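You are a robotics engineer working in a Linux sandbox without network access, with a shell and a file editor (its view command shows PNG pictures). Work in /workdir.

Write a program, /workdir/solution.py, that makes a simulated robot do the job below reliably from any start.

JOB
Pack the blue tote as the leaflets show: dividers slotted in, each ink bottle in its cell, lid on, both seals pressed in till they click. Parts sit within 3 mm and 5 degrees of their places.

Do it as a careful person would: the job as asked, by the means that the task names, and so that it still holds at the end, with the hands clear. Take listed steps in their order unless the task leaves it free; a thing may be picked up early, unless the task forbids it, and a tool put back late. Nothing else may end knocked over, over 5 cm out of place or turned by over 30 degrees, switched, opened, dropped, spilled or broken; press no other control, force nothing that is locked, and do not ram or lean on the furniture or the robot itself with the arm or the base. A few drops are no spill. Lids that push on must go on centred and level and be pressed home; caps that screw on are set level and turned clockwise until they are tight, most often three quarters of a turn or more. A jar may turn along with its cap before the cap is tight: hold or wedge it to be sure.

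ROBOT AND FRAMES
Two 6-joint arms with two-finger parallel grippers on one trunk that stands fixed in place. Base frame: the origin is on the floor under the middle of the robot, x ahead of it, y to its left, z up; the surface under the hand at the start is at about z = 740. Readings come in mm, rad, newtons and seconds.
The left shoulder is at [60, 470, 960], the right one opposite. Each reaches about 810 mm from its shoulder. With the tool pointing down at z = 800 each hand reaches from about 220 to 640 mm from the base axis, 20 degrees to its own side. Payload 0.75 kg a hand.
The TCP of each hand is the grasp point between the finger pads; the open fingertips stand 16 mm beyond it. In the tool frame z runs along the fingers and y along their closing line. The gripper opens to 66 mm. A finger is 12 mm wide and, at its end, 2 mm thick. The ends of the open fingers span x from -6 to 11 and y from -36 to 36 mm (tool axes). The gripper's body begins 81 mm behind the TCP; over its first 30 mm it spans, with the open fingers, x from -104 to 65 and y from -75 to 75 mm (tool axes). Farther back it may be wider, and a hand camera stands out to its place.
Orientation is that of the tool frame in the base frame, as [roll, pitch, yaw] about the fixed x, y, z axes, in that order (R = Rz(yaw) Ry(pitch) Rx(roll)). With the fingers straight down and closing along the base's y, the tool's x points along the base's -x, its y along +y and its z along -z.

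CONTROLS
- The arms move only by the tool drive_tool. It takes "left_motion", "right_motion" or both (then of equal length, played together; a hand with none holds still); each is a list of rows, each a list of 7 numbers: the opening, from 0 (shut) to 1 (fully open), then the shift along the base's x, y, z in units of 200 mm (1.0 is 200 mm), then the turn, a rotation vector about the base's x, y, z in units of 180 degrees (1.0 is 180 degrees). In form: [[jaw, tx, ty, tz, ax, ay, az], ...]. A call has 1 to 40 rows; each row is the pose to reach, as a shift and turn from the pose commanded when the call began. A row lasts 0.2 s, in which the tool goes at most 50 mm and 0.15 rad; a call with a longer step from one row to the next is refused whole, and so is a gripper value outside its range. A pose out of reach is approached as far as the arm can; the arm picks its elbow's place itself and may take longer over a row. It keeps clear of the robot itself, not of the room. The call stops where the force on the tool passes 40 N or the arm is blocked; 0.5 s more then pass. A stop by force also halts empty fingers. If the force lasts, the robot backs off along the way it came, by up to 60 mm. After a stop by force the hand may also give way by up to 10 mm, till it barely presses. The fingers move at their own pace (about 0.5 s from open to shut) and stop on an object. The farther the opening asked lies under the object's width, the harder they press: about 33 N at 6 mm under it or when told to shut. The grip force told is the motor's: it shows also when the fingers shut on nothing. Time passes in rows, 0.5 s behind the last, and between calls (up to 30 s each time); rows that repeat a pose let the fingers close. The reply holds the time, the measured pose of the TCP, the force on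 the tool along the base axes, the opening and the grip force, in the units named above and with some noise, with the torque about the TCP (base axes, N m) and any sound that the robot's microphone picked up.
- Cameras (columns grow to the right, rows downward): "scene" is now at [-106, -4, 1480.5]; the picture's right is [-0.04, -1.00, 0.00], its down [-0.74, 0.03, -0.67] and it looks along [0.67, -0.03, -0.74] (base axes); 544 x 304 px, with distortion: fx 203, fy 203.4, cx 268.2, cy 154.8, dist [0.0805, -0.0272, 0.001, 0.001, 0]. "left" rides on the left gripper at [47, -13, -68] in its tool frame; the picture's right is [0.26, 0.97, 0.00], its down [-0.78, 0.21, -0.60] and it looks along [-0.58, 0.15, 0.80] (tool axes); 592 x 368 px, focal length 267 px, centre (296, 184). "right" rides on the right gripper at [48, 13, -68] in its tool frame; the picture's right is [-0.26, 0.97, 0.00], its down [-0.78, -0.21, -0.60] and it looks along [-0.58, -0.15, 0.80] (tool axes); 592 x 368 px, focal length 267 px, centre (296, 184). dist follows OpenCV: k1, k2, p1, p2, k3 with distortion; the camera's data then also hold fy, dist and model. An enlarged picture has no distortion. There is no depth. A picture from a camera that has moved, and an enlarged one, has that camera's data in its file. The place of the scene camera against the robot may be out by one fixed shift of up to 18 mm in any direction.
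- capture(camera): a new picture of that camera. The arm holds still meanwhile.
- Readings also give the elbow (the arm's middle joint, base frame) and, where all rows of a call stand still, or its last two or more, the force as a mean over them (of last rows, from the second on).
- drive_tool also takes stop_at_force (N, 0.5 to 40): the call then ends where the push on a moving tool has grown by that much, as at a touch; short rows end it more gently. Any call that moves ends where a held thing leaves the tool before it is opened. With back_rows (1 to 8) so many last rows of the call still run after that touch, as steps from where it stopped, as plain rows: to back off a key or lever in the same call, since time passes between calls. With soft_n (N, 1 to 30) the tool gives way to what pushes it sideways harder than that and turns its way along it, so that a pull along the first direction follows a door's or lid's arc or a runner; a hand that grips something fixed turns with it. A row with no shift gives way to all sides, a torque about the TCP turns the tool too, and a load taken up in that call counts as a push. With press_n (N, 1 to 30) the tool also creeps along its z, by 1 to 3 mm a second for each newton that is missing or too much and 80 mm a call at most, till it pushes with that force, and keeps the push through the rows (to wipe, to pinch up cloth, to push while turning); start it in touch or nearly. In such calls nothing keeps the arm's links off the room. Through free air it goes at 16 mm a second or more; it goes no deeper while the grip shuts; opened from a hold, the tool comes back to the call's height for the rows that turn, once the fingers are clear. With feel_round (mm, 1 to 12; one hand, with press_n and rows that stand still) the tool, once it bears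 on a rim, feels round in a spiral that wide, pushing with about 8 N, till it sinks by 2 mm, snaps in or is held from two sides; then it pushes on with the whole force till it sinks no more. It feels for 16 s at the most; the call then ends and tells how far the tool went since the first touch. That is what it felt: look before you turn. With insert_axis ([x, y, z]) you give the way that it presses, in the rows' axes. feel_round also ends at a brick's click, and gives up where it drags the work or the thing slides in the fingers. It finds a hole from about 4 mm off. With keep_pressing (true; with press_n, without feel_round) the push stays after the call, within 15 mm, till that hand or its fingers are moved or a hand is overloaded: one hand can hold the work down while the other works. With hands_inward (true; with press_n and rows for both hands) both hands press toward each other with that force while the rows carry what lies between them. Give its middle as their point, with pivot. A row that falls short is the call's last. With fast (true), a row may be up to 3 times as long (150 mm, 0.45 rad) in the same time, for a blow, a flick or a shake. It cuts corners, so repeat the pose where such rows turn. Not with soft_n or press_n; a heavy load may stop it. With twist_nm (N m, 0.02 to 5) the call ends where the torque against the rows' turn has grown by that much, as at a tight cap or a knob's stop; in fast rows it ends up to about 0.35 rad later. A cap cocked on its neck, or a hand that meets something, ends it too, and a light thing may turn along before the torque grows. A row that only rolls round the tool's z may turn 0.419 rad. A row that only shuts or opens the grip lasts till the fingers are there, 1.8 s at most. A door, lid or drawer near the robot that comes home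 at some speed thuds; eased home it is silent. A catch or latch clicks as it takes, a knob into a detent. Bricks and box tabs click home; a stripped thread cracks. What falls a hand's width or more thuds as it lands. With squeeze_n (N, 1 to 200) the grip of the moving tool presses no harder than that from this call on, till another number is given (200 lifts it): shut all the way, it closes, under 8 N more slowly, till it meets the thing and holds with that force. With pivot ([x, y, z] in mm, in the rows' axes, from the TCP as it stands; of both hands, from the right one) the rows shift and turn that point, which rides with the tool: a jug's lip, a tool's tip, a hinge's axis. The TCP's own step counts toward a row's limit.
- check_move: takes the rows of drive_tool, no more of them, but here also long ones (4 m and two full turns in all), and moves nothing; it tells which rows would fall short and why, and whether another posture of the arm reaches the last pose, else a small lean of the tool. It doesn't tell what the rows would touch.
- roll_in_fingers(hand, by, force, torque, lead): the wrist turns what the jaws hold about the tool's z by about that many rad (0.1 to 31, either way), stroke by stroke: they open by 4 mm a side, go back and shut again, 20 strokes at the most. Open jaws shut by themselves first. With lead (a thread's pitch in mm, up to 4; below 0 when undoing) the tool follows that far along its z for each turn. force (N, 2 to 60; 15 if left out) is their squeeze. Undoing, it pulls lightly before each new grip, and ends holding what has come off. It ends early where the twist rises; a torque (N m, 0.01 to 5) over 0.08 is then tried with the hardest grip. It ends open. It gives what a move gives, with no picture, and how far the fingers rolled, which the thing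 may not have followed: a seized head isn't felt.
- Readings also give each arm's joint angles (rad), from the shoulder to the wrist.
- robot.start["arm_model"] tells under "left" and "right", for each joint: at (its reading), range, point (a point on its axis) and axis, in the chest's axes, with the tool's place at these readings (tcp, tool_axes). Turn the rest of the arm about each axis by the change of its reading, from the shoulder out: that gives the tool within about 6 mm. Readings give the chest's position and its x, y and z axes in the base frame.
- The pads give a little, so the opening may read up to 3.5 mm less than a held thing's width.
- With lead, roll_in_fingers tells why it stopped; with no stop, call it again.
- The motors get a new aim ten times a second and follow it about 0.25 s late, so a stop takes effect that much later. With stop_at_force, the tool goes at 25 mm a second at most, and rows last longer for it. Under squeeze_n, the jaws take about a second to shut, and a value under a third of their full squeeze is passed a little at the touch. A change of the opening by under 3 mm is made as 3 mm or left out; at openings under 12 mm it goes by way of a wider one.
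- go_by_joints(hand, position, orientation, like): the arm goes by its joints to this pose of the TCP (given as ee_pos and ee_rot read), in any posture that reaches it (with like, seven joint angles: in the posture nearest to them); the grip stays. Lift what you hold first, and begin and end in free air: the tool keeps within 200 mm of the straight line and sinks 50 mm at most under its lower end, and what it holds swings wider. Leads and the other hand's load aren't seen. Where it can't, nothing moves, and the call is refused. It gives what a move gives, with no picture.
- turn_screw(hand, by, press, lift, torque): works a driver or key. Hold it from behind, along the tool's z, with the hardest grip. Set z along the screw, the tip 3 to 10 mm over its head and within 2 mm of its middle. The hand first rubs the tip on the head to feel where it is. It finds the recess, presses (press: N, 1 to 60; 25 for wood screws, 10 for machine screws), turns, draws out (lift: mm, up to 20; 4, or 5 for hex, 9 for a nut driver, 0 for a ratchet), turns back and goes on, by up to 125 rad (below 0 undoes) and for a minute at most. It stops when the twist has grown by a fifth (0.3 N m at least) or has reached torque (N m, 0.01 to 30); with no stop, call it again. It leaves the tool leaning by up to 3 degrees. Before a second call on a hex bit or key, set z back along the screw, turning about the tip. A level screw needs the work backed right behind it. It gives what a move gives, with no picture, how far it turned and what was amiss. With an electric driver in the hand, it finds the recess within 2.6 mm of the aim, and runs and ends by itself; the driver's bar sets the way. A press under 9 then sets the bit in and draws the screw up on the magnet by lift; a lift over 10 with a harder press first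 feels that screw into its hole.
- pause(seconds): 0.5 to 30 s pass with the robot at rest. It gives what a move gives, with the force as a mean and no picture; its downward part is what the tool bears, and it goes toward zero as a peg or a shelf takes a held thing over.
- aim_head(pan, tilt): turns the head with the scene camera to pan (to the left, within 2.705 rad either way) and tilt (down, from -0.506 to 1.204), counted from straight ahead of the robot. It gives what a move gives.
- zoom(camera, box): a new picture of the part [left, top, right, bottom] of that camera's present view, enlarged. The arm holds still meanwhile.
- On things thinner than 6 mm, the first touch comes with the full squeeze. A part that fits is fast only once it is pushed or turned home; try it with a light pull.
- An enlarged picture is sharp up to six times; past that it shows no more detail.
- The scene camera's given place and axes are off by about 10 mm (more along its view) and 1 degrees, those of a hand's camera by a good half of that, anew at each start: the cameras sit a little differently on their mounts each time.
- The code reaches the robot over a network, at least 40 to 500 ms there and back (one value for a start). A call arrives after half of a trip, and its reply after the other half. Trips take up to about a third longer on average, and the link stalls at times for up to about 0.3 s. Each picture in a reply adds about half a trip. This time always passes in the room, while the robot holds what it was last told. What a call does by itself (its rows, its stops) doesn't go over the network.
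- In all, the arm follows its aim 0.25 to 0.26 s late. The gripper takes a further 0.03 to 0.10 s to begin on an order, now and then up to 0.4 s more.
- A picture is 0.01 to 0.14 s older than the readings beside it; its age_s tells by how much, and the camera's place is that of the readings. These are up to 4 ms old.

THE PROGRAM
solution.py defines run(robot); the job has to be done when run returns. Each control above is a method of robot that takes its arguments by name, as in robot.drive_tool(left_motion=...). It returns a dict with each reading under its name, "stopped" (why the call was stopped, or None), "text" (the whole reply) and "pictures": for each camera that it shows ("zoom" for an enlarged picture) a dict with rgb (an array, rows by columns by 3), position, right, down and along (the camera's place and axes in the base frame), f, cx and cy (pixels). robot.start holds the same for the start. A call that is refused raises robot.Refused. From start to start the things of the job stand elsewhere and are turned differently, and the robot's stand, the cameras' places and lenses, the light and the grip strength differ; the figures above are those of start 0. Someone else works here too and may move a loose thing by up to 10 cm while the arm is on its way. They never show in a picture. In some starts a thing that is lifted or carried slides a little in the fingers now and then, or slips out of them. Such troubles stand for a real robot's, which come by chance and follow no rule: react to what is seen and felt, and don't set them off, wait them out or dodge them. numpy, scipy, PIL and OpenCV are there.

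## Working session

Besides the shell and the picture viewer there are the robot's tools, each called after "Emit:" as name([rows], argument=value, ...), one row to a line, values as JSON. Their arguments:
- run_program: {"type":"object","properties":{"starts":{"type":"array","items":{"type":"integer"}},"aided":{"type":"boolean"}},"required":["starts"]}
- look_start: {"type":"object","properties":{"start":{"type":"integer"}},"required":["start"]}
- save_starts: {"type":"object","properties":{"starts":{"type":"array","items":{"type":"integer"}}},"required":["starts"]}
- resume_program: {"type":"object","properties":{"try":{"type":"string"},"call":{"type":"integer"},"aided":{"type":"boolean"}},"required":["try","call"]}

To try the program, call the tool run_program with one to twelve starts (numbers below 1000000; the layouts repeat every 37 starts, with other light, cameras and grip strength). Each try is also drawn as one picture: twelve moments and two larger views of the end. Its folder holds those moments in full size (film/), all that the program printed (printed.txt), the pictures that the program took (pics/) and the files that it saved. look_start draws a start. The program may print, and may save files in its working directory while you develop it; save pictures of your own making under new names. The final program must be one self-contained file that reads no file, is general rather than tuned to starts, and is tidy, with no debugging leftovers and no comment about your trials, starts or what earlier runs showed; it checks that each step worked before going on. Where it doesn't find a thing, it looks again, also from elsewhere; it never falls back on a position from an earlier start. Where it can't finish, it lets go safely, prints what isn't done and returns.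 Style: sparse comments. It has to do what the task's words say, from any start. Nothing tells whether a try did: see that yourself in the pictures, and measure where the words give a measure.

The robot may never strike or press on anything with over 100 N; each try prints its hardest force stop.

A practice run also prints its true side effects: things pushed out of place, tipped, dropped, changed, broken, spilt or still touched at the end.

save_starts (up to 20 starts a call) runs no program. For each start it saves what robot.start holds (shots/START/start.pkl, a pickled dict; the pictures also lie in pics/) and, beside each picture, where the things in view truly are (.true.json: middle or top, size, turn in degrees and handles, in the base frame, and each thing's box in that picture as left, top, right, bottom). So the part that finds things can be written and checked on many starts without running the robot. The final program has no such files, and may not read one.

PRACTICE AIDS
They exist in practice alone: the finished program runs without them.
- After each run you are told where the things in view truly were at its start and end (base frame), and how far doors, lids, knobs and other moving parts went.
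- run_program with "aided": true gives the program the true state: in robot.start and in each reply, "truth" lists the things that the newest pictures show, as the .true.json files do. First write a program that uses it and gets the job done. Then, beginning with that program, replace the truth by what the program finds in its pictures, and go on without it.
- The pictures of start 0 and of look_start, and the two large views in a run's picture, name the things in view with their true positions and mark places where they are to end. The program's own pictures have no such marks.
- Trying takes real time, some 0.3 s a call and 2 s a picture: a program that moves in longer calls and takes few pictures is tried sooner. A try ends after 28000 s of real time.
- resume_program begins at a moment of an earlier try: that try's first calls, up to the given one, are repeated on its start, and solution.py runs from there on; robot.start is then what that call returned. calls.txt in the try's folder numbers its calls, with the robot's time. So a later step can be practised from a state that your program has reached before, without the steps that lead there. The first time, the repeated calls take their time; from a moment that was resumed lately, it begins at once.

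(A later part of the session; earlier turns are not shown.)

```bash
cd /workdir; cat src/g_*.py; cat dev/x_6.py dev/x_spy.py
```

```text
# ---------------------------------------------------------------- handling

MASS = {LONG: 0.03, SHORT: 0.015, LID: 0.15, SEAL: 0.0, TOTE: 0.0, **{b: 0.1 for b in BOTTLE.values()}}
# Heights over its place at which a part is lined up, at which it has found its way in, and from which it may be let go.
ENTRY = {LONG: (65, 44, 14), SHORT: (65, 44, 14), LID: (12, 0, 4), SEAL: (20, 7, 0), **{b: (58, 30, 4) for b in BOTTLE.values()}}


class Packer(Room):
    """Carries out the planner's moves."""

    def __init__(self, robot):
        super().__init__(robot)
        self.begun, self.missed, self.dragged = None, [], False

    def visit(self, arm, thing, R):
        """A view of the thing from close by, with the tool turned as nearly like R as may be."""
        P = apply(thing.pose, thing.shape.core)
        P = P[P[:, 2] >= np.median(P[:, 2])]
        upright = unit(np.cross(R[:, 2], -Z)) * np.arccos(np.clip(-R[2, 2], -1, 1))
        near = 130 + 0.7 * thing.shape.radius
        choices = [(self.lookout(arm.hand, P.mean(0), turn(s * upright) @ R, near + d), d / 60 + 2 * s * norm(upright))
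                   for d in (0, 30, 70, 120, 180) for s in (0, 0.35, 0.7, 1)]
        T = self.vantage(arm.hand, P, choices, thing)
        if T is None:
            return self.close_up(thing)
        self.travel(arm, T)
        return self.snap(arm.hand) if thing.shape.radius > 50 else self.close_up(thing, arm.hand)

    def surroundings(self, arm, thing):
        """The hand's and the scene camera's views of the thing and the place below the hand."""
        below = arm.tool()[:3, 3] * [1, 1, 0] + [(x, y, TABLE) for x in (-90, 90) for y in (-130, 130)]
        return [self.snap(arm.hand), self.snap("scene", np.vstack([below, apply(thing.pose, thing.shape.corners)]))]

    def check_near(self, thing, views):
        """Raises Trouble if the thing or a loose neighbour is missing from its place."""
        for t in self.things:
            if t is thing or not t.group and not thing.failures and norm((t.pose - thing.pose)[:2, 3]) < 150 + t.shape.radius:
                must(not self.coverage(t, t.pose, views, len(t.shape.core) / 2) < 0.12, f"the {t.name} is not where it was")

    def grasp(self, move):
        arm, thing = self.arms[move.hand], move.thing
        mark = self.find(RACK)[0] if thing.group is RACK else thing
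        arm.jaw = OPEN
        view = self.visit(arm, thing, (thing.pose @ move.take)[:3, :3])
        must(self.refit(mark, [view], resting(mark, 2.5, 1.5 if mark.group else 3)), f"the {mark.name} is not where it was")
        over = within_reach(arm.hand, self.above(arm, thing.pose @ move.take, 16), 595)
        self.travel(arm, over)
        views = self.surroundings(arm, mark)
        self.check_near(mark, views)
        fit = Fit(mark.shape, mark.pose, resting(mark, 1, 0.5 if mark.group else 2), views[:1], mark)
        must(fit.share > (0.6 if mark.shape.radius > 150 else 0.35) or fit.expected < 40, f"the {mark.name} is not where it was")
        if fit.share > 0.7 and fit.count > 30:
            self.shove(mark, fit.pose)
        T = thing.pose @ move.take
        relief = Relief([t for t in self.things if t is not thing] + self.table.fixtures, T)
        arm.grip(move.width + min((20, 14, 9), key=lambda more: relief.crowding(T[None], move.width + more)[0]), 2)
        for height in sorted({self.above(arm, T)[2, 3] - T[2, 3], 12}, reverse=True):
            must(arm.slide(within_reach(arm.hand, shifted(T, height * Z), 597)), "the hand was stopped")
            arm.settle(within_reach(arm.hand, shifted(T, height * Z), 597), 1.0, 3, learn=height > 12)
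        must(arm.slide(T, learn=False), "the hand was stopped")
        must(norm(arm.settle(T, 1.0, 3, learn=False) * [0.7, 0.7, 1]) < 3.5, f"the hand does not get round the {thing.name}")
        grip = inv(thing.pose) @ arm.tool()
        must(max(1.2, 0.78 * move.width - 1) < arm.grip(0) < move.width + 3, f"the {thing.name} is not between the fingers")
        if thing is not self.top():
            self.held[arm.hand] = thing, move.take @ nudge(gap(move.take, grip) * [1, 0, 1, 0, 1, 0])
            thing.group, arm.load, self.begun = None, MASS[thing.shape], move

    def release(self, arm, width):
        if self.held.pop(arm.hand, None):
            self.begun = None
        arm.load = 0.0
        arm.grip(width + 9)
        self.withdraw(arm)

    def withdraw(self, arm):
        over = within_reach(arm.hand, shifted(self.above(arm, arm.tool(), 8), 3 * Z), 595)
        must(arm.slide(over, 8, learn=False), "the hand was stopped")

    def register(self, views, mark):
        """Corrects the views' poses by a thing whose place is known, as far as they show it."""
        doubt = moved(spread(1.5, 1.5, 1, 0.25, 0.25, 0.4), pose(-mark.shape.middle))
        fits = {view: Fit(mark.shape, mark.pose, doubt, [view], mark) for view in views}
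        good = [view for view, fit in fits.items() if fit.sure(20)]
        must(good or all(fit.expected < 60 for fit in fits.values()), f"the {mark.name} is not where it was")
        for view in good:
            view.pose = mark.pose @ inv(fits[view].pose) @ view.pose

    def sight(self, arm, mark, error, play=0.3, needed=True):
        """Measures how the load sits in the fingers, and gives the tool's true pose within the one that is read."""
        thing, grip = self.held[arm.hand]
        views = self.surroundings(arm, mark or thing)
        views[0].pose = arm.tool() @ error @ self.rig.lens(arm.hand)
        if mark:
            self.register(views, mark)
        else:
            self.check_near(thing, views)
        tool = views[0].pose @ inv(self.rig.lens(arm.hand))
        fits = [Fit(thing.shape, tool @ inv(grip), moved(spread(1.5 * p, 0.4, 1.5 * p, 0.6, 2 * p, 0.6), inv(grip)), views, thing) for p in (play, 4)]
        fit = fits[fits[1].share > fits[0].share + 0.12]
        if fit.sure(10):
            self.held[arm.hand] = thing, inv(fit.pose) @ tool
        must(fit.sure(10) or not needed, f"the {thing.name} is not seen in the hand")
        return inv(arm.tool()) @ tool

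    def aim(self, arm, goal, height, error):
        """The pose to be read when the load is at this height over the goal."""
        return shifted(goal @ self.held[arm.hand][1] @ inv(error), height * Z)

    def bring(self, arm, goal, height, error, free=True):
        """Takes the load to this height over the goal; tells how far above that it stays."""
        T = self.aim(arm, goal, height, error)
        must(arm.slide(T, 4, free and height > 10), "the hand was stopped")
        if free:
            arm.settle(T, 0.6, point=apply(inv(T), goal[:3, 3] + height * Z), learn=height > 10)
        return arm.tool()[2, 3] - T[2, 3]

    def insert(self, arm, goal, mark):
        """Lines the load up over its place and leads it in; tries again if it catches."""
        thing, error = self.held[arm.hand][0], np.eye(4)
        mouth, inside, near = ENTRY[thing.shape]
        loose = thing.shape in BOTTLE.values()
        T = self.aim(arm, goal, 0, error)
        clear = max(mouth, self.above(arm, T)[2, 3] - T[2, 3])
        self.travel(arm, shifted(T, clear * Z), 25)
        arm.snapped = False
        for attempt in range(4):
            error = self.sight(arm, mark, error, 1)
            if clear > mouth + 10:
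                self.bring(arm, goal, clear, error)
            self.bring(arm, goal, mouth, error)
            error = self.sight(arm, mark, error)
            self.bring(arm, goal, mouth, error)
            grip = self.held[arm.hand][1]
            if self.bring(arm, goal, inside, error, loose) < 5:
                error = self.sight(arm, mark, error)
                if norm(gap(grip, self.held[arm.hand][1])[3:]) < 3 * DEG:
                    if thing.shape in (LID, SEAL):
                        self.press(arm, self.aim(arm, goal, 0, error), 55 if thing.shape is SEAL else 20)
                        if thing.shape is LID or arm.snapped:
                            return
                    elif self.bring(arm, goal, 2 * loose, error, loose) < near:
                        return
            self.bring(arm, goal, clear, error, False)
        raise Trouble(f"the {thing.name} does not go in")

    def press(self, arm, T, most):
        """Pushes straight down at T, harder step by step, till it clicks."""
        for force in range(0, most + 1, 5):
            arm.load = -force / 9.81
            ran = arm.follow([arm.joints(T)] * 2, learn=False)
            if arm.snapped or not ran:
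                break
        arm.load = 0.0
        arm.follow([arm.q] * 2, learn=False)

    def seated(self, thing, views):
        """Whether a part sits in its place; if it does not, its pose is put right."""
        T = self.tote.pose @ PLACES[thing.place][2]
        fits = [Fit(thing.shape, T, moved(spread(p, p, p, p / 2, p / 2, p / 3), pose(-thing.shape.middle)), views, thing) for p in (1.2, 6)]
        fit = fits[fits[1].share > fits[0].share + 0.12]
        miss = apply(fit.pose, thing.shape.middle) - apply(T, thing.shape.middle)
        if fit.share > 0.5 and (norm(miss) > 2.3 or norm(gap(T, fit.pose)[3:5]) > 3 * DEG):
            thing.pose, thing.place, thing.group = fit.pose, None, None
        return thing.place is not None

    def set_down(self, arm, goal, mark=None):
        self.travel(arm, self.above(arm, self.aim(arm, goal, 0, np.eye(4)), 16), 25)
        error = self.sight(arm, mark, np.eye(4), 1, False)
        self.bring(arm, goal, 6, error)
        self.bring(arm, goal, -1, error, False)

    def carry(self, move):
        arm, thing, mark = self.arms[move.hand], move.thing, self.top()
        goal = move.goal @ move.leave @ inv(move.take)
        self.withdraw(arm)
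        if move.place is None:
            self.set_down(arm, goal, mark if goal[2, 3] > TABLE + RIM else None)
        else:
            self.insert(arm, goal, mark)
        thing.pose, thing.place, thing.group = goal, move.place, None if move.place is None else TOTE
        self.release(arm, move.width)
        if move.place is not None and thing.shape is not SEAL:
            arm.grip(OPEN, 2)
            views = self.surroundings(arm, mark)
            self.register(views, mark)
            must(self.seated(thing, views), f"the {thing.name} does not sit in its place")
        thing.failures = 0

    def drag(self, move):
        arm = self.arms[move.hand]
        slid = arm.slide(move.goal @ inv(move.thing.pose) @ arm.tool(), 4, learn=False)
        self.shove(move.thing, move.goal if slid else arm.tool() @ inv(move.take))
        self.release(arm, move.width)

    def perform(self, move):
        if move.hand not in self.held:
            self.grasp(move)
        self.dragged = move.thing is self.top()
        self.drag(move) if self.dragged else self.carry(move)

    def recover(self, move):
        """After a failed move: keeps hold of what is still in the hand, forgets what has left it, and draws back."""
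        arm = self.arms[move.hand]
        move.thing.failures += 1
        if arm.hand in self.held and arm.width < max(1.2, 0.6 * move.width):
            self.things.remove(move.thing)
            self.release(arm, move.width)
        elif arm.hand in self.held:
            self.withdraw(arm)
        else:
            self.release(arm, max(move.width, arm.width))

    def next_move(self):
        for attempt in range(3):
            self.survey()
            if self.lacking() != self.missed or attempt:
                self.search()
                self.missed = self.lacking()
            must(self.tote in self.things, "the tote is not to be seen")
            move = Planner(self.things, self.table, self.begun).next(self.dragged)
            if move:
                return move
        raise Trouble(f"no {self.undone()[0].name} is in sight and reach")

    def undone(self):
        return [shape for k, (step, shape, at) in enumerate(PLACES) if all(t.place != k for t in self.things)]

    def work(self):
        self.begin()
        for count in range(70):
            if not self.undone():
                return
            move = self.next_move()
            must(move.thing.failures < 8, f"the {move.thing.name} could not be handled")
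            try:
                self.perform(move)
            except Trouble as trouble:
                print(f"trying again: {trouble}")
                self.recover(move)

    def finish(self):
        """Puts back whatever is still held, and takes the hands clear."""
        for hand, arm in self.arms.items():
            with contextlib.suppress(Trouble, self.robot.Refused):
                if hand in self.held:
                    self.set_down(arm, self.begun.origin)
                    self.release(arm, self.begun.width)
                if self.table:
                    self.rest(hand)


def run(robot):
    packer = Packer(robot)
    try:
        packer.work()
    except (Trouble, robot.Refused) as trouble:
        print(f"stopped: {trouble}")
    packer.finish()
    undone = packer.undone()
    print("not in place: " + ", ".join(shape.name for shape in undone) if undone else "the tote is packed and sealed")
RESUME = None


def run(robot):
    R = Rec(robot); spy(R)
    try:
        room = restore(R, *RESUME) if RESUME else Packer(R)
        if RESUME: room.begin = lambda: None
        nm, pf, rc, sr = Packer.next_move, Packer.perform, Packer.recover, Packer.search
        def next_move(s):
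            R.verbose = 0
            if s.table:
                for h in HANDS: s.rest(h)
                b = s.__dict__.pop('begin', None)
                if s.__dict__.get('done') is not None: report(s, R, s.__dict__.pop('done'))
                R.say('CHECKPOINT', checkpoint(s), 't', R.t)
            t0 = time.process_time(); m = nm(s)
            R.say('MOVE', describe(m), 'cpu %.0f' % (time.process_time() - t0), 'lacking', [x.name for x in s.lacking()]); R.verbose = 1
            return m
        def perform(s, m):
            try: pf(s, m); s.done = m.thing
            except Trouble as e: R.say('TROUBLE', e); raise
        def search(s):
            a = s.lacking(); sr(s); R.say('SEARCH', [x.name for x in a], '->', [x.name for x in s.lacking()])
        Packer.next_move, Packer.perform, Packer.search = next_move, perform, search
        cal = Packer.calibrate
        def calibrate(s, h):
            r = cal(s, h); R.say('CAL', h, r, len(s.rig.seen), s.rig.offset(h) / DEG); return r
        Packer.calibrate = calibrate
        try: room.work()
        except (Trouble, R.Refused) as e: print('stopped:', e); R.say('STOPPED', e, traceback.format_exc()[-400:])
        room.finish()
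        if room.__dict__.get('done') is not None: report(room, R, room.done)
        print('undone', len(room.undone())); R.say('END', len(room.undone()), R.t, 'cpu', time.process_time())
    except Exception:
        R.say(traceback.format_exc()[-900:]); print('CRASH')
    R.save()


def spy(R):
    """logs the fits and the steps, and keeps a drawing of each fit"""
    os.makedirs('fits', exist_ok=True)
    init, count = Fit.__init__, [0]
    def fit_init(s, shape, prior, doubt, views, but=None):
        init(s, shape, prior, doubt, views, but)
        if not R.__dict__.get('verbose'): return
        count[0] += 1
        d = gap(prior @ pose(shape.middle), s.pose @ pose(shape.middle)); d[3:] /= DEG
        sd = np.sqrt(np.diag(moved(s.doubt, pose(shape.middle)))) * [1, 1, 1, 57, 57, 57] if s.count else ''
        R.say('   fit%d %s %s n%s s%.2f d%s sd%s' % (count[0], shape.name[:6], '+'.join(v.camera[0] for v in views), s.matched, s.share, d, sd))
        for k, v in enumerate(views):
            im = cv2.resize(v.rgb[:, :, ::-1].astype(np.uint8), None, fx=1.5, fy=1.5, interpolation=cv2.INTER_CUBIC)
            E = s.visible(v)
            for p in v.project(apply(s.pose, E[:, :3])) * 1.5:
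                cv2.circle(im, (int((p[0] - .5) * 16), int((p[1] - .5) * 16)), 14, (0, 255, 0) if shape.colour != 'green' else (255, 0, 255), -1, cv2.LINE_AA, 4)
            cv2.imwrite('fits/%d_%d.jpg' % (count[0], k), im)
    Fit.__init__ = fit_init
    def wrap_method(cls, name, show):
        f = getattr(cls, name)
        def g(s, *a, **k):
            r = f(s, *a, **k)
            if R.__dict__.get('verbose'): R.say('  ', name, show(s, a, r))
            return r
        setattr(cls, name, g)
    wrap_method(Arm, 'grip', lambda s, a, r: '%.1f' % r)
    def rel(s, arm):
        thing = s.held[arm.hand][0]; o, t = true_of(R, thing), true_of(R, s.tote)
        if not (o and t): return ''
        T = flat(*t['centre'][:2], yaw_of(s.tote.pose))
        return 'true%s tilt%s' % (apply(inv(T), o['centre']), o['tilt'])
    wrap_method(Packer, 'bring', lambda s, a, r: 'h%d miss%s F%s %s' % (a[2], (a[0].tool() - s.aim(*a[:4]))[:3, 3], a[0].force, rel(s, a[0])))
    follow = Arm.follow
    def fol(s, path, *a, **k):
        r = follow(s, path, *a, **k)
        if s.load < 0: R.say('   push %.0f' % (-9.81 * s.load), (s.tool() - forward(s.hand, path[-1] + s.offset))[:3, 3], s.force, [(o['centre'], o['tilt']) for o in R.truth or [] if ('lid' in o['name'] or 'orange' in o['name']) and o['centre'][2] > 790])
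        return r
    Arm.follow = fol


def describe(m):
    T, G = m.thing.pose @ m.take, m.goal @ m.leave
    return '%s %s %s->%s place %s cost %.1f tilt %d,%d' % (m.hand, m.thing.name, m.thing.pose[:2, 3].round(), m.goal[:2, 3].round(), m.place, m.cost,
                                                           np.arccos(-T[2, 2]) / DEG, np.arccos(-G[2, 2]) / DEG)


def report(room, R, thing):
    """true pose of a thing in the tote's true frame"""
    R.capture(camera='scene')
    o, t = true_of(R, thing), true_of(R, room.tote)
    if o and t:
        T = flat(*t['centre'][:2], yaw_of(room.tote.pose) + wrap(t['yaw'] * DEG - yaw_of(room.tote.pose), np.pi))
        at = apply(inv(T), o['centre']) - apply(PLACES[thing.place][2], thing.shape.middle) if thing.place is not None else o['centre'] - apply(thing.pose, thing.shape.middle)
        R.say('   TRUE', thing.name, at, 'tilt', o.get('tilt'), 'yaw', round(wrap(o['yaw'] - t['yaw'], 90), 1), 'tote', t['centre'], t['yaw'])
```

View /workdir/start0/pics/000_scene.png

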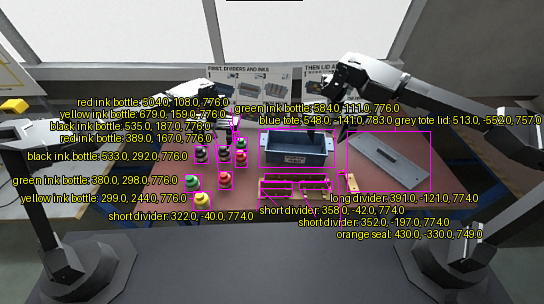

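```bash
cd /workdir; ls runs | tail -20; ls runs/026_start121 | head -30; cat dev/draw.py; cat dev/offplan2.py; cat dev/x_common.py; cat dev/harness.py
```

```text
020_start87
020_start89
020_start94
021_start111
021_start114
021_start117
022_start111
023_start111
023_start114
023_start117
023_start118
024_start114
025_start114
026_start121
026_start122
026_start75
026_start76
026_start77
026_start82
026_start98
calls.txt
film
film.png
fits
log.txt
pics
printed.txt
rec.pkl
room1020.pkl
room104.pkl
room1042.pkl
room146.pkl
room191.pkl
room243.pkl
room270.pkl
room301.pkl
room330.pkl
room350.pkl
room400.pkl
room450.pkl
room502.pkl
room549.pkl
room600.pkl
room654.pkl
room720.pkl
room764.pkl
room791.pkl
room840.pkl
room887.pkl
room932.pkl
import sys; sys.path.insert(0,'/workdir/dev')
from prog import *
from mont import mont
import pickle,glob
np.set_printoptions(precision=2,suppress=True,linewidth=180)
def draw(view,items,scale=2,crop=None,title='',wire=(),gain=1):
    """items: (shape,pose) or Fit"""
    im=cv2.resize(np.clip(view.rgb[:,:,::-1]*gain,0,255).astype(np.uint8),None,fx=scale,fy=scale,interpolation=cv2.INTER_CUBIC); allp=[]
    for it in items:
        if not isinstance(it,Fit):
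            f=Fit.__new__(Fit); f.shape,f.pose=it[:2]; f.but=it[2] if len(it)>2 else None; it=f
        E=it.visible(view)
        if len(E)==0: continue
        uv=view.project(apply(it.pose,E[:,:3]))*scale; allp.append(uv)
        for p in uv: cv2.circle(im,(int((p[0]-.5)*16),int((p[1]-.5)*16)),14,(0,255,0) if it.shape.colour!='green' else (255,0,255),-1,cv2.LINE_AA,4)
    for sh,T in wire:
        for s in sh.solids:
            uv=view.project(apply(T,s.corners))*scale; allp.append(uv)
            cv2.polylines(im,[cv2.convexHull(np.clip(uv,-5000,5000).astype(np.int32))],True,(0,255,255),1,cv2.LINE_AA)
    if crop is not None and allp:
        c=np.vstack(allp); c=(c.min(0)+c.max(0))/2; w,h=crop; x=int(np.clip(c[0]-w/2,0,max(0,im.shape[1]-w))); y=int(np.clip(c[1]-h/2,0,max(0,im.shape[0]-h))); im=im[y:y+h,x:x+w].copy()
    cv2.putText(im,title,(3,12),0,.45,(0,255,255),1); return im
def show(ims,cols,scale=1): cv2.imwrite('/workdir/dev/m.png',mont(ims,cols,scale))
class End(BaseException): pass
import json,os
exec(open('/workdir/dev/x_common.py').read())
class Replay:
    """replays the calls of a run from call number n on (n = a checkpoint)"""
    class Refused(Exception): pass
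    def __init__(s,run,n=0,upto=10**9,base=0):
        s.dir=glob.glob(f'/workdir/runs/{run}*')[0]; s.log=[l for l in pickle.load(open(s.dir+'/rec.pkl','rb')) if not isinstance(l[2],str)]; s.i=n-base; s.upto=upto-base; s.b0=base; s.truth=None
    def pictures(s,n):
        out={}
        shots=[i+1+s.b0 for i,l in enumerate(s.log) if l[0] in ('capture','zoom')]
        files=sorted((f for f in glob.glob(s.dir+'/pics/*.png') if not f.split('/')[-1].startswith('000')),key=lambda f:int(f.split('/')[-1].split('_')[0]))
        files=files[len(files)-len(shots):]
        for f in [files[shots.index(n)]] if n in shots else []:
            p=json.load(open(f[:-3]+'json')); p['rgb']=cv2.imread(f)[:,:,::-1]; out[f[:-4].split('_')[-1]]=p
        return out
    def __getattr__(s,name):
        if name.startswith('__'): raise AttributeError(name)
        def call(**k):
            if s.i>=min(s.upto,len(s.log)) or s.log[s.i][0]!=name: raise End(s.i+s.b0,name)
            r=s.log[s.i][2]; s.i+=1; s.truth=r.get('truth') or s.truth
            return dict(r,pictures=s.pictures(s.i+s.b0))
        return call
def resumed(run,n,upto=10**9,base=0):
    R=Replay(run,n,upto,base); return R,load(R.dir+'/room%d.pkl'%n,R)
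FITS=[]
_init=Fit.__init__
def _spy(s,shape,prior,*a,**k): _init(s,shape,prior,*a,**k); s.prior=prior; FITS.append(s)
Fit.__init__=_spy
def rect(view,T,u,v,ur,vr,s=6,grid=10,title='',gain=1.3,o=(0,0,0)):
    """rectify onto plane o+a*u+b*v in frame T"""
    a=np.arange(ur[0],ur[1],1/s)+.5/s; b=np.arange(vr[1],vr[0],-1/s)-.5/s
    P=apply(T,np.array(o)+a[None,:,None]*np.array(u,float)+b[:,None,None]*np.array(v,float))
    at=(view.project(P)-.5).astype(np.float32); im=np.clip(cv2.remap(view.rgb,at[...,0],at[...,1],cv2.INTER_CUBIC)[:,:,::-1]*gain,0,255).astype(np.uint8).copy()
    for x in np.arange(np.ceil(ur[0]/grid)*grid,ur[1],grid):
        for y in np.arange(np.ceil(vr[0]/grid)*grid,vr[1],grid): cv2.circle(im,(int((x-ur[0])*s),int((vr[1]-y)*s)),1,(255,255,255),-1)
        if round(x/grid)%2==0: cv2.putText(im,'%d'%x,(int((x-ur[0])*s)-8,im.shape[0]-3),0,.35,(0,255,255))
    for y in np.arange(np.ceil(vr[0]/grid)*grid,vr[1],grid): cv2.putText(im,'%d'%y,(0,int((vr[1]-y)*s)+4),0,.35,(0,255,255))
    cv2.putText(im,title,(30,12),0,.45,(0,255,255),1); return im
def lying(x,y,yaw): return flat(x,y,yaw,TABLE+9)@pose(R=ry(-np.pi/2))@pose((0,0,-16))
def tune(make,p0,inst,iters=5,free=None,sig=3.):
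    """make(p)->shape; inst: list of [pose,doubt,views]"""
    p=np.array(p0,float); free=list(range(len(p))) if free is None else free
    for it in range(iters):
        sh=make(p); H=np.eye(len(free))/sig**2; g=(np.array(p0)-p)[free]/sig**2; res=[]
        alts=[make(p+1e-3*np.eye(len(p))[i]) for i in free]
        for I in inst:
            f=Fit(sh,I[0],I[1],I[2],I[3] if len(I)>3 else None); A=[];b=[];w=[]
            for k,v in enumerate(I[2]):
                eye=apply(inv(f.pose),v.pose[:3,3]); E=sh.edges(eye); Ev=f.visible(v); r=f.sample(k,0)
                if r is None: continue
                idx=[np.argmin(np.abs(E-e).sum(1)) for e in Ev]; at=lambda P:v.project(apply(f.pose,P)); uv=at(Ev[:,:3])
                n=unit(at(Ev[:,:3]+.1*Ev[:,3:6])-uv)[:,::-1]*[1,-1]; n*=np.where(((at(Ev[:,:3]+.1*Ev[:,6:])-uv)*n).sum(1)<0,-1,1)[:,None]
                Es=[a.edges(eye) for a in alts]
                if any(len(e)!=len(E) for e in Es): continue
                Jp=np.array([((at(e[idx,:3])-uv)*n).sum(1)/1e-3 for e in Es]).T
                px=v.f/norm(eye); pl,wt=v.steps(uv,n,int(3+2*px),sh.colour); sg=max(1,px*(1.5 if it<2 else .7)); like=wt*np.exp(-.5*(pl/sg)**2); j=like.argmax(1); rr=np.arange(len(j))
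                A.append(np.c_[Jp,r[0]@f.root]); b.append(pl[rr,j]); w.append(like[rr,j]*4)
            if not A: continue
            A=np.vstack(A);b=np.concatenate(b);w=np.concatenate(w); M=(A.T*w)@A; m=A.T@(w*b); n=len(free); Mi=np.linalg.inv(M[n:,n:]+np.eye(6)*8)
            H+=M[:n,:n]-M[:n,n:]@Mi@M[n:,:n]; g+=m[:n]-M[:n,n:]@Mi@m[n:]; res.append(f)
        p[free]+=np.linalg.solve(H,g)
    print(p,'\n sd',np.sqrt(np.diag(np.linalg.inv(H))),[round(f.share,2) for f in res]); return p,res
D={s:pickle.load(open(f'/workdir/runs/017_start{s}/out.pkl','rb')) for s in (40,43)} if 'D017' in sys.argv else None
import sys,os,time; os.chdir('/workdir'); sys.path.insert(0,'dev')
from draw import *
from offplan import world,TB
def top(T,title=''):
    im=np.full((330,720,3),40,np.uint8)
    COL={'blue':(200,100,0),'card':(80,160,200),'grey':(150,150,150),'green':(0,200,0),'yellow':(0,220,220),'black':(90,90,90),'red':(0,0,220),'orange':(0,128,255),None:(60,60,60)}
    for t in T:
        for s in t.shape.solids:
            P=apply(t.pose,s.corners); uv=np.c_[360-P[:,1]/2,(830-P[:,0])/2]
            cv2.polylines(im,[cv2.convexHull(uv.astype(np.int32))],True,COL[t.shape.colour],1)
    for y in range(-600,601,200): cv2.putText(im,str(y),(int(360-y/2)-10,325),0,.35,(255,255,255))
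    for x in range(300,801,100): cv2.putText(im,str(x),(0,int((830-x)/2)+3),0,.35,(255,255,255))
    cv2.putText(im,title,(40,12),0,.45,(0,255,255)); return im
def play(s):
    T=world(s,np.random.default_rng(s)); t0=time.time(); log=[]; hist=[]
    for n in range(45):
        P=Planner(T,TB)
        if not P.todo: break
        dump(T,'/tmp/plan_%d_%d.pkl'%(s,n)); m=P.next(bool(log) and log[-1][0]=='T')
        if not m: log.append('STUCK %s'%[PLACES[k][1].name for k in P.now]); dump(T,'/tmp/stuck_%d.pkl'%s); break
        t=m.thing
        if t.shape is LID and t.place is not None: m.goal=m.goal@inv(PLACES[t.place][2]); t=P.tote
        t.pose=m.goal; t.place=m.place; t.group=TOTE if t.place is not None or t.shape is TOTE else None
        if t.shape is TOTE:
            for o in T:
                if o.place is not None: o.pose=t.pose@PLACES[o.place][2]
            log.append('T(%d,%d,%d)'%(*t.pose[:2,3],yaw_of(t.pose)/DEG))
        else: log.append(m.hand[0].upper()+t.name[:2]+('%.0f'%m.cost if m.place is not None else '^' if m.goal[2,3]>800 else '~'))
    print(s,len(log),' '.join(log),'%.0fs'%(time.time()-t0),flush=True)
if __name__=='__main__':
    for s in eval(sys.argv[1]): play(s)
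import types, sys, copyreg
_m = types.ModuleType('prog'); _m.__dict__.update(globals()); sys.modules['prog'] = _m
for _c in list(globals().values()):
    if isinstance(_c, type) and _c.__module__ == __name__: _c.__module__ = 'prog'
_SH = {s.name: s for s in [TOTE, SEAL, LID, RACK, HOLDER, LONG, SHORT, TRUNK, FOREARM] + list(BOTTLE.values())}


class _P(pickle.Pickler):
    def persistent_id(s, o):
        if isinstance(o, Shape) and _SH.get(o.name) is o: return o.name
        if type(o).__name__ == 'Rec': return 'robot'


def dump(o, path):
    with open(path, 'wb') as f: _P(f).dump(o)


def load(path, R=None):
    class U(pickle.Unpickler):
        def persistent_load(s, i): return R if i == 'robot' else _SH[i]
    return U(open(path, 'rb')).load()


def cube(c, r):
    return np.asarray(c, float) + np.array(list(itertools.product((-r, r), repeat=3)))


def checkpoint(room):
    R = room.robot
    n = R.base + len([1 for l in R.log if not isinstance(l[2], str)])
    last = room.last
    for v in last or []: v.maps = {}
    dump(room, 'room%d.pkl' % n)
    return n


def restore(R, run, n):
    import glob
    R.base = n
    return load(glob.glob('/workdir/runs/%s/room%d.pkl' % (run, n))[0], R)


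KEY = {'rack': 'rack', 'holder': 'holder', 'lid': 'lid', 'tote': 'blue', 'seal': 'orange'}


def true_of(R, t):
    key, c = KEY.get(t.name, t.name.split()[0]), apply(t.pose, t.shape.middle)
    near = [o for o in R.truth or [] if key in o['name'] and not (key == 'orange' and 'holder' in o['name'])]
    return min(near, key=lambda o: norm(np.array(o['centre']) - c)) if near else None


def compare(room, R):
    """errors of the world model against the newest truth"""
    out = []
    for t in room.things:
        o = true_of(R, t)
        if o: out.append('%s%s' % (t.name[:3], (apply(t.pose, t.shape.middle) - o['centre']).round().astype(int)))
    return ' '.join(out)


# ================================================================ dev harness
import pickle, time, traceback, os, re


class Rec:
    def __init__(s, robot):
        s.__dict__.update(r=robot, log=[], start=robot.start, Refused=robot.Refused, truth=robot.start.get('truth'), t=0, base=0)
        s.out = open('log.txt', 'w', buffering=1)

    def say(s, *a):
        print(*a, file=s.out)

    def __getattr__(s, name):
        if name.startswith('__'): raise AttributeError(name)
        f = getattr(s.r, name)
        def call(**k):
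            try:
                r = f(**k)
            except s.r.Refused as e:
                s.log.append((name, k, str(e))); s.say('  REFUSED', name, e); raise
            s.log.append((name, k, {a: b for a, b in r.items() if a != 'pictures'}))
            if r.get('truth'): s.truth = r['truth']
            if r.get('time_s'): s.t = r['time_s']
            if r.get('stopped'): s.say('  STOP', s.base + len(s.log), r['stopped'])
            extra = [l for l in r.get('text', '').split('\n') if re.search('sound|click|heard|thud', l, re.I)]
            if extra: s.say('  SOUND', s.base + len(s.log), extra)
            return r
        return call

    def save(s):
        pickle.dump(s.log, open('rec.pkl', 'wb'))


np.set_printoptions(precision=1, suppress=True, linewidth=170)
```

```bash
cd /workdir; for d in runs/023* runs/024* runs/025* runs/026*; do echo "$d $(grep -c MOVE $d/log.txt) moves; $(grep END $d/log.txt); pics $(ls $d/pics/*.png | wc -l); calls $(wc -l < $d/calls.txt)"; grep -n "left the tool\|thud" $d/log.txt | cut -c1-150 | head -4; done; df -h /workdir | tail -1; grep "MOVE\|TROUBLE\|TRUE" runs/026_start121/log.txt | cut -c1-150 | head -50
```

```text
runs/023_start111 0 moves; ; pics 103; calls 305
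runs/023_start114 0 moves; ; pics 185; calls 601
runs/023_start117 0 moves; ; pics 58; calls 120
runs/023_start118 0 moves; ; pics 41; calls 59
runs/024_start114 0 moves; ; pics 13; calls 630
runs/025_start114 0 moves; ; pics 34; calls 691
runs/026_start121 26 moves; ; pics 353; calls 1045
runs/026_start122 42 moves; END 4 3324.4 cpu 240.474318761; pics 758; calls 2098
runs/026_start75 26 moves; END 7 1840.8 cpu 126.924716066; pics 341; calls 1115
289:  STOP 617 stopped in row 9 (left hand): the held thing left the tool; the commanded pose is now the measured one
runs/026_start76 10 moves; END 15 362.9 cpu 49.727100384; pics 180; calls 265
runs/026_start77 12 moves; END 14 1308.6 cpu 74.781702751; pics 247; calls 734
runs/026_start82 13 moves; END 13 1260.3 cpu 74.990176112; pics 250; calls 780
runs/026_start98 6 moves; END 12 594.7 cpu 60.776663309; pics 158; calls 342
/dev/vda        252G  4.7G   77G   6% /
MOVE right long divider [ 378. -138.]->[ 518. -146.] place 0 cost 0.2 tilt 9,8 cpu 27 lacking []
   TRUE long divider [-0.  0.  0.] tilt 0 yaw 0.0 tote [522.0, -148.0, 783.0] -98.0
MOVE right short divider [310. -58.]->[ 509. -209.] place 3 cost 0.1 tilt 8,8 cpu 5 lacking []
   TRUE short divider [-0.6  1.1  0. ] tilt 0 yaw 0.0 tote [523.0, -147.0, 783.0] -97.0
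MOVE right short divider [346. -58.]->[ 519. -145.] place 1 cost 0.5 tilt 8,8 cpu 8 lacking []
   TRUE short divider [-0.  0.  0.] tilt 0 yaw 0.0 tote [524.0, -147.0, 783.0] -97.0
MOVE right short divider [ 339. -215.]->[528. -81.] place 2 cost 1.4 tilt 8,8 cpu 8 lacking []
   TRUE short divider [ 0.6 -0.   0. ] tilt 0 yaw 0.0 tote [525.0, -147.0, 783.0] -98.0
MOVE left green bottle [535. 177.]->[490. 280.] place None cost 4.8 tilt 9,8 cpu 11 lacking []
   TRUE green bottle [ 5.  -1.  -0.3] tilt 0 yaw -25.0 tote [525.0, -147.0, 783.0] -98.0
MOVE left yellow bottle [591.  82.]->[610. 240.] place None cost 5.2 tilt 30,30 cpu 10 lacking []
   TRUE yellow bottle [ 4.  -1.  -0.3] tilt 0 yaw 17.0 tote [525.0, -147.0, 783.0] -98.0
MOVE left red bottle [506.  82.]->[410. 300.] place None cost 4.8 tilt 17,17 cpu 7 lacking []
   TRUE red bottle [ 7.  -3.  -0.3] tilt 0 yaw -8.0 tote [525.0, -147.0, 783.0] -98.0
MOVE right tote [ 521. -145.]->[480.  40.] place None cost 0.5 tilt 27,26 cpu 6 lacking []
   TRUE tote [ 9. -9. -0.] tilt 0 yaw 0.0 tote [489.0, 31.0, 783.0] -93.0
MOVE left black bottle [336.  70.]->[454.  67.] place 9 cost 0.2 tilt 9,8 cpu 1 lacking []
   TRUE black bottle [-0.6 -0.8 -0.3] tilt 0 yaw 31.0 tote [489.0, 31.0, 783.0] -93.0
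MOVE left red bottle [414. 300.]->[458. 131.] place 11 cost 0.3 tilt 0,0 cpu 2 lacking []
   TRUE red bottle [-0.  -0.4 -0.3] tilt 0 yaw -30.0 tote [489.0, 31.0, 783.0] -93.0
MOVE left yellow bottle [612. 242.]->[519.  63.] place 6 cost 0.3 tilt 24,23 cpu 2 lacking []
   TRUE yellow bottle [-0.2 -1.9 -0.3] tilt 0 yaw -22.0 tote [489.0, 31.0, 783.0] -93.0
MOVE left green bottle [420. 225.]->[522. 128.] place 4 cost 0.5 tilt 17,16 cpu 1 lacking []
   TRUE green bottle [ 0.4 -0.5 -0.3] tilt 0 yaw -15.0 tote [489.0, 31.0, 783.0] -93.0
MOVE left yellow bottle [331. 192.]->[451.   3.] place 7 cost 0.8 tilt 17,16 cpu 2 lacking []
   TRUE yellow bottle [ 0.3 -1.1 -0.3] tilt 0 yaw 8.0 tote [489.0, 31.0, 783.0] -93.0
MOVE left black bottle [643. 171.]->[515.  -1.] place 8 cost 1.3 tilt 39,39 cpu 1 lacking []
TROUBLE the black bottle does not sit in its place
MOVE left black bottle [519.  -1.]->[516.  -0.] place 8 cost 1.7 tilt 30,30 cpu 1 lacking []
   TRUE black bottle [ 0.7 -1.2 -0.3] tilt 0 yaw -24.0 tote [490.0, 31.0, 783.0] -93.0
MOVE left red bottle [571. 301.]->[513. -65.] place 10 cost 2.0 tilt 39,39 cpu 1 lacking []
   TRUE red bottle [-0.9 -0.6 -0.3] tilt 0 yaw 7.0 tote [490.0, 31.0, 783.0] -93.0
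MOVE left green bottle [492. 282.]->[350.  80.] place None cost 5.9 tilt 0,0 cpu 4 lacking []
   TRUE green bottle [ 5.  -1.  -0.3] tilt 0 yaw 30.0 tote [490.0, 31.0, 783.0] -93.0
MOVE right green bottle [351.  80.]->[448. -62.] place 5 cost 1.5 tilt 24,24 cpu 6 lacking []
   TRUE green bottle [-1.4  1.4 -0.3] tilt 0 yaw -18.0 tote [490.0, 31.0, 783.0] -93.0
MOVE right lid [ 491. -597.]->[485.  33.] place 12 cost 1.8 tilt 36,36 cpu 7 lacking []
   TRUE lid [-1.1  0.9  0. ] tilt 0 yaw 0.0 tote [490.0, 31.0, 783.0] -93.0
MOVE right seal [ 623. -374.]->[ 477. -116.] place 14 cost 3.3 tilt 30,60 cpu 0 lacking []
   TRUE seal [0.8 0.3 0. ] tilt 0 yaw 28.0 tote [490.0, 31.0, 783.0] -93.0
MOVE right lid [485.  32.]->[ 500. -100.] place None cost 1.6 tilt 36,35 cpu 3 lacking []
   TRUE lid [-0.1 -1.   0. ] tilt 0 yaw 0.0 tote [493.0, -86.0, 783.0] -82.0
MOVE right lid [491. -85.]->[ 480. -120.] place None cost 0.5 tilt 18,17 cpu 3 lacking []
   TRUE lid [-1.  0.  0.] tilt 0 yaw 0.0 tote [480.0, -110.0, 783.0] -88.0
MOVE right lid [ 475. -109.]->[ 480. -140.] place None cost 0.1 tilt 9,8 cpu 4 lacking []
   TRUE lid [-0.9 -1.1  0. ] tilt 0 yaw 0.0 tote [475.0, -129.0, 783.0] -94.0
MOVE right lid [ 472. -128.]->[ 500. -140.] place None cost 0.1 tilt 9,8 cpu 4 lacking []
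   TRUE lid [-1. -1.  0.] tilt 0 yaw 0.0 tote [492.0, -131.0, 783.0] -90.0
MOVE right lid [ 489. -130.]->[ 490. -160.] place None cost 0.1 tilt 9,8 cpu 3 lacking []
   TRUE lid [-1. -1.  0.] tilt 0 yaw 0.0 tote [487.0, -146.0, 783.0] -89.0
```

```bash
cd /workdir; grep "MOVE\|TROUBLE\|TRUE\|SEARCH\|CHECKP" runs/026_start122/log.txt | cut -c1-130 | awk '/CHECKP/{c=$2;next}{print c, $0}' | sed -n '1,200p' | grep -v "bottle \[.*tilt 0 yaw" | head -75
```

```text
 MOVE right seal [ 499. -240.]->[ 444. -600.] place None cost 9.0 tilt 14,14 cpu 19 lacking []
    TRUE seal [3. 2. 0.] tilt 91 yaw 30.0 tote [648.0, -161.0, 783.0] 78.0
87 MOVE right tote [ 648. -166.]->[ 550. -240.] place None cost 0.6 tilt 27,27 cpu 2 lacking []
87    TRUE tote [-0.  7. -0.] tilt 0 yaw 0.0 tote [550.0, -233.0, 783.0] 91.0
109 MOVE right long divider [ 442. -121.]->[ 549. -238.] place 0 cost 0.3 tilt 0,0 cpu 1 lacking []
109    TRUE long divider [-0.  0.  0.] tilt 0 yaw 0.0 tote [550.0, -233.0, 783.0] 91.0
154 MOVE right short divider [364. -48.]->[ 551. -302.] place 3 cost 0.1 tilt 9,9 cpu 1 lacking []
154 TROUBLE the short divider does not sit in its place
199 MOVE right short divider [401. -44.]->[ 551. -238.] place 1 cost 0.2 tilt 9,8 cpu 1 lacking []
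199    TRUE short divider [-0.  0.  0.] tilt 0 yaw 0.0 tote [551.0, -233.0, 783.0] 91.0
246 MOVE right short divider [ 409. -202.]->[ 552. -302.] place 3 cost 0.4 tilt 0,0 cpu 1 lacking []
246 TROUBLE the short divider does not go in
336 MOVE right short divider [ 311. -509.]->[ 553. -302.] place 3 cost 0.3 tilt 3,0 cpu 1 lacking []
336 TROUBLE the short divider does not go in
414 MOVE right short divider [ 311. -509.]->[ 553. -302.] place 3 cost 0.6 tilt 4,0 cpu 1 lacking []
414 TROUBLE the short divider does not go in
502 MOVE right short divider [ 312. -511.]->[ 551. -174.] place 2 cost 0.9 tilt 3,0 cpu 1 lacking []
502 TROUBLE the short divider does not sit in its place
539 MOVE right short divider [ 552. -301.]->[ 555. -302.] place 3 cost 0.5 tilt 8,9 cpu 1 lacking []
539 TROUBLE the short divider does not sit in its place
585 MOVE right short divider [ 551. -302.]->[ 551. -175.] place 2 cost 1.3 tilt 8,9 cpu 1 lacking []
585 TROUBLE the short divider does not go in
677 MOVE right short divider [ 331. -508.]->[ 558. -301.] place 3 cost 0.1 tilt 3,8 cpu 0 lacking []
677 TROUBLE the short divider does not sit in its place
715 MOVE right short divider [ 558. -300.]->[ 561. -300.] place 3 cost 1.0 tilt 9,9 cpu 1 lacking []
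715 TROUBLE the short divider does not sit in its place
757 MOVE right short divider [ 558. -300.]->[ 561. -300.] place 3 cost 0.6 tilt 9,9 cpu 1 lacking []
757 TROUBLE the short divider does not sit in its place
813 MOVE right short divider [ 559. -300.]->[ 563. -301.] place 3 cost 1.0 tilt 8,8 cpu 1 lacking []
813    TRUE short divider [-0.1  0.4  0. ] tilt 0 yaw 0.0 tote [561.0, -232.0, 783.0] 93.0
863 MOVE right short divider [ 562. -174.]->[ 558. -173.] place 2 cost 2.0 tilt 0,0 cpu 1 lacking []
863    TRUE short divider [0.1 0.8 0. ] tilt 0 yaw 0.0 tote [560.0, -234.0, 783.0] 92.0
909 MOVE left green bottle [532.  96.]->[410. 120.] place None cost 4.6 tilt 17,17 cpu 4 lacking []
937 MOVE left yellow bottle [522. 251.]->[530. 380.] place None cost 4.3 tilt 0,0 cpu 4 lacking []
966 MOVE left red bottle [620. 114.]->[610. 380.] place None cost 5.4 tilt 31,30 cpu 4 lacking []
998 MOVE right tote [ 560. -239.]->[530. 160.] place None cost 3.3 tilt 45,45 cpu 3 lacking []
998    TRUE tote [ 9. -4.  0.] tilt 0 yaw 0.0 tote [539.0, 156.0, 783.0] 88.0
1022 MOVE left black bottle [459. 342.]->[508. 185.] place 9 cost 0.0 tilt 9,8 cpu 1 lacking []
1022 TROUBLE the black bottle does not sit in its place
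1073 MOVE left tote [539. 152.]->[540. 180.] place None cost 0.4 tilt 0,0 cpu 1 lacking []
1073    TRUE tote [-6. -2.  0.] tilt 0 yaw 0.0 tote [534.0, 178.0, 783.0] 89.0
1093 SEARCH ['black bottle'] -> ['black bottle']
1093 MOVE left yellow bottle [529. 380.]->[502. 142.] place 7 cost 0.0 tilt 9,9 cpu 10 lacking ['black bottle']
1196 MOVE left red bottle [412. 240.]->[505. 270.] place 11 cost 0.0 tilt 8,9 cpu 2 lacking ['black bottle']
1259 MOVE left green bottle [409. 120.]->[570. 268.] place 4 cost 0.2 tilt 8,9 cpu 2 lacking ['black bottle']
1312 MOVE left black bottle [648. 247.]->[567. 140.] place 8 cost 0.3 tilt 24,23 cpu 2 lacking ['black bottle']
1361 MOVE left red bottle [611. 381.]->[566.  76.] place 10 cost 0.6 tilt 31,30 cpu 2 lacking ['black bottle']
1361 TROUBLE the red bottle is not seen in the hand
1413 MOVE left red bottle [271. 495.]->[566.  76.] place 10 cost 0.3 tilt 1,30 cpu 1 lacking ['black bottle']
1413 TROUBLE the red bottle is not seen in the hand
1451 MOVE left red bottle [271. 496.]->[566.  76.] place 10 cost 0.3 tilt 1,30 cpu 1 lacking ['black bottle']
1451 TROUBLE the red bottle is not seen in the hand
1488 MOVE left red bottle [272. 496.]->[566.  76.] place 10 cost 0.3 tilt 1,30 cpu 1 lacking ['black bottle']
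1488 TROUBLE the red bottle is not seen in the hand
1527 MOVE left red bottle [270. 495.]->[566.  76.] place 10 cost 0.3 tilt 1,30 cpu 1 lacking ['black bottle']
1527 TROUBLE the red bottle does not sit in its place
1571 MOVE left green bottle [726. 333.]->[500.  77.] place 5 cost 1.7 tilt 40,39 cpu 2 lacking ['black bottle']
1634 MOVE left red bottle [564.  73.]->[561.  74.] place 10 cost 1.6 tilt 30,30 cpu 2 lacking ['black bottle']
1700 MOVE left yellow bottle [721. 135.]->[630. 360.] place None cost 9.0 tilt 54,54 cpu 1 lacking ['black bottle']
1732 MOVE left yellow bottle [630. 359.]->[567. 202.] place 6 cost 0.1 tilt 17,16 cpu 2 lacking ['black bottle']
1732 TROUBLE the yellow bottle does not sit in its place
1791 MOVE left yellow bottle [569. 203.]->[567. 202.] place 6 cost 0.5 tilt 16,17 cpu 2 lacking ['black bottle']
1856 SEARCH ['black bottle'] -> []
1856 MOVE right tote [533. 172.]->[ 550. -220.] place None cost 3.4 tilt 45,45 cpu 10 lacking []
1856 TROUBLE the hand does not get round the tote
1915 MOVE right tote [533. 172.]->[ 550. -200.] place None cost 3.5 tilt 45,45 cpu 3 lacking []
1915 TROUBLE the hand does not get round the tote
1937 MOVE right tote [534. 172.]->[ 550. -240.] place None cost 3.9 tilt 45,45 cpu 2 lacking []
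1937 TROUBLE the hand does not get round the tote
1960 MOVE right seal [ 446. -602.]->[ 444. -600.] place None cost 6.0 tilt 30,30 cpu 3 lacking []
1960    TRUE seal [2. 5. 0.] tilt 91 yaw 19.0 tote [531.0, 176.0, 783.0] 88.0
1988 MOVE right seal [ 445. -599.]->[ 444. -600.] place None cost 6.0 tilt 30,30 cpu 4 lacking []
1988    TRUE seal [4. 1. 0.] tilt 91 yaw 7.0 tote [531.0, 176.0, 783.0] 88.0
2022 MOVE right tote [534. 172.]->[ 550. -240.] place None cost 4.4 tilt 45,45 cpu 3 lacking []
2022    TRUE tote [-14.  20.   0.] tilt 0 yaw 0.0 tote [536.0, -220.0, 783.0] 103.0
```

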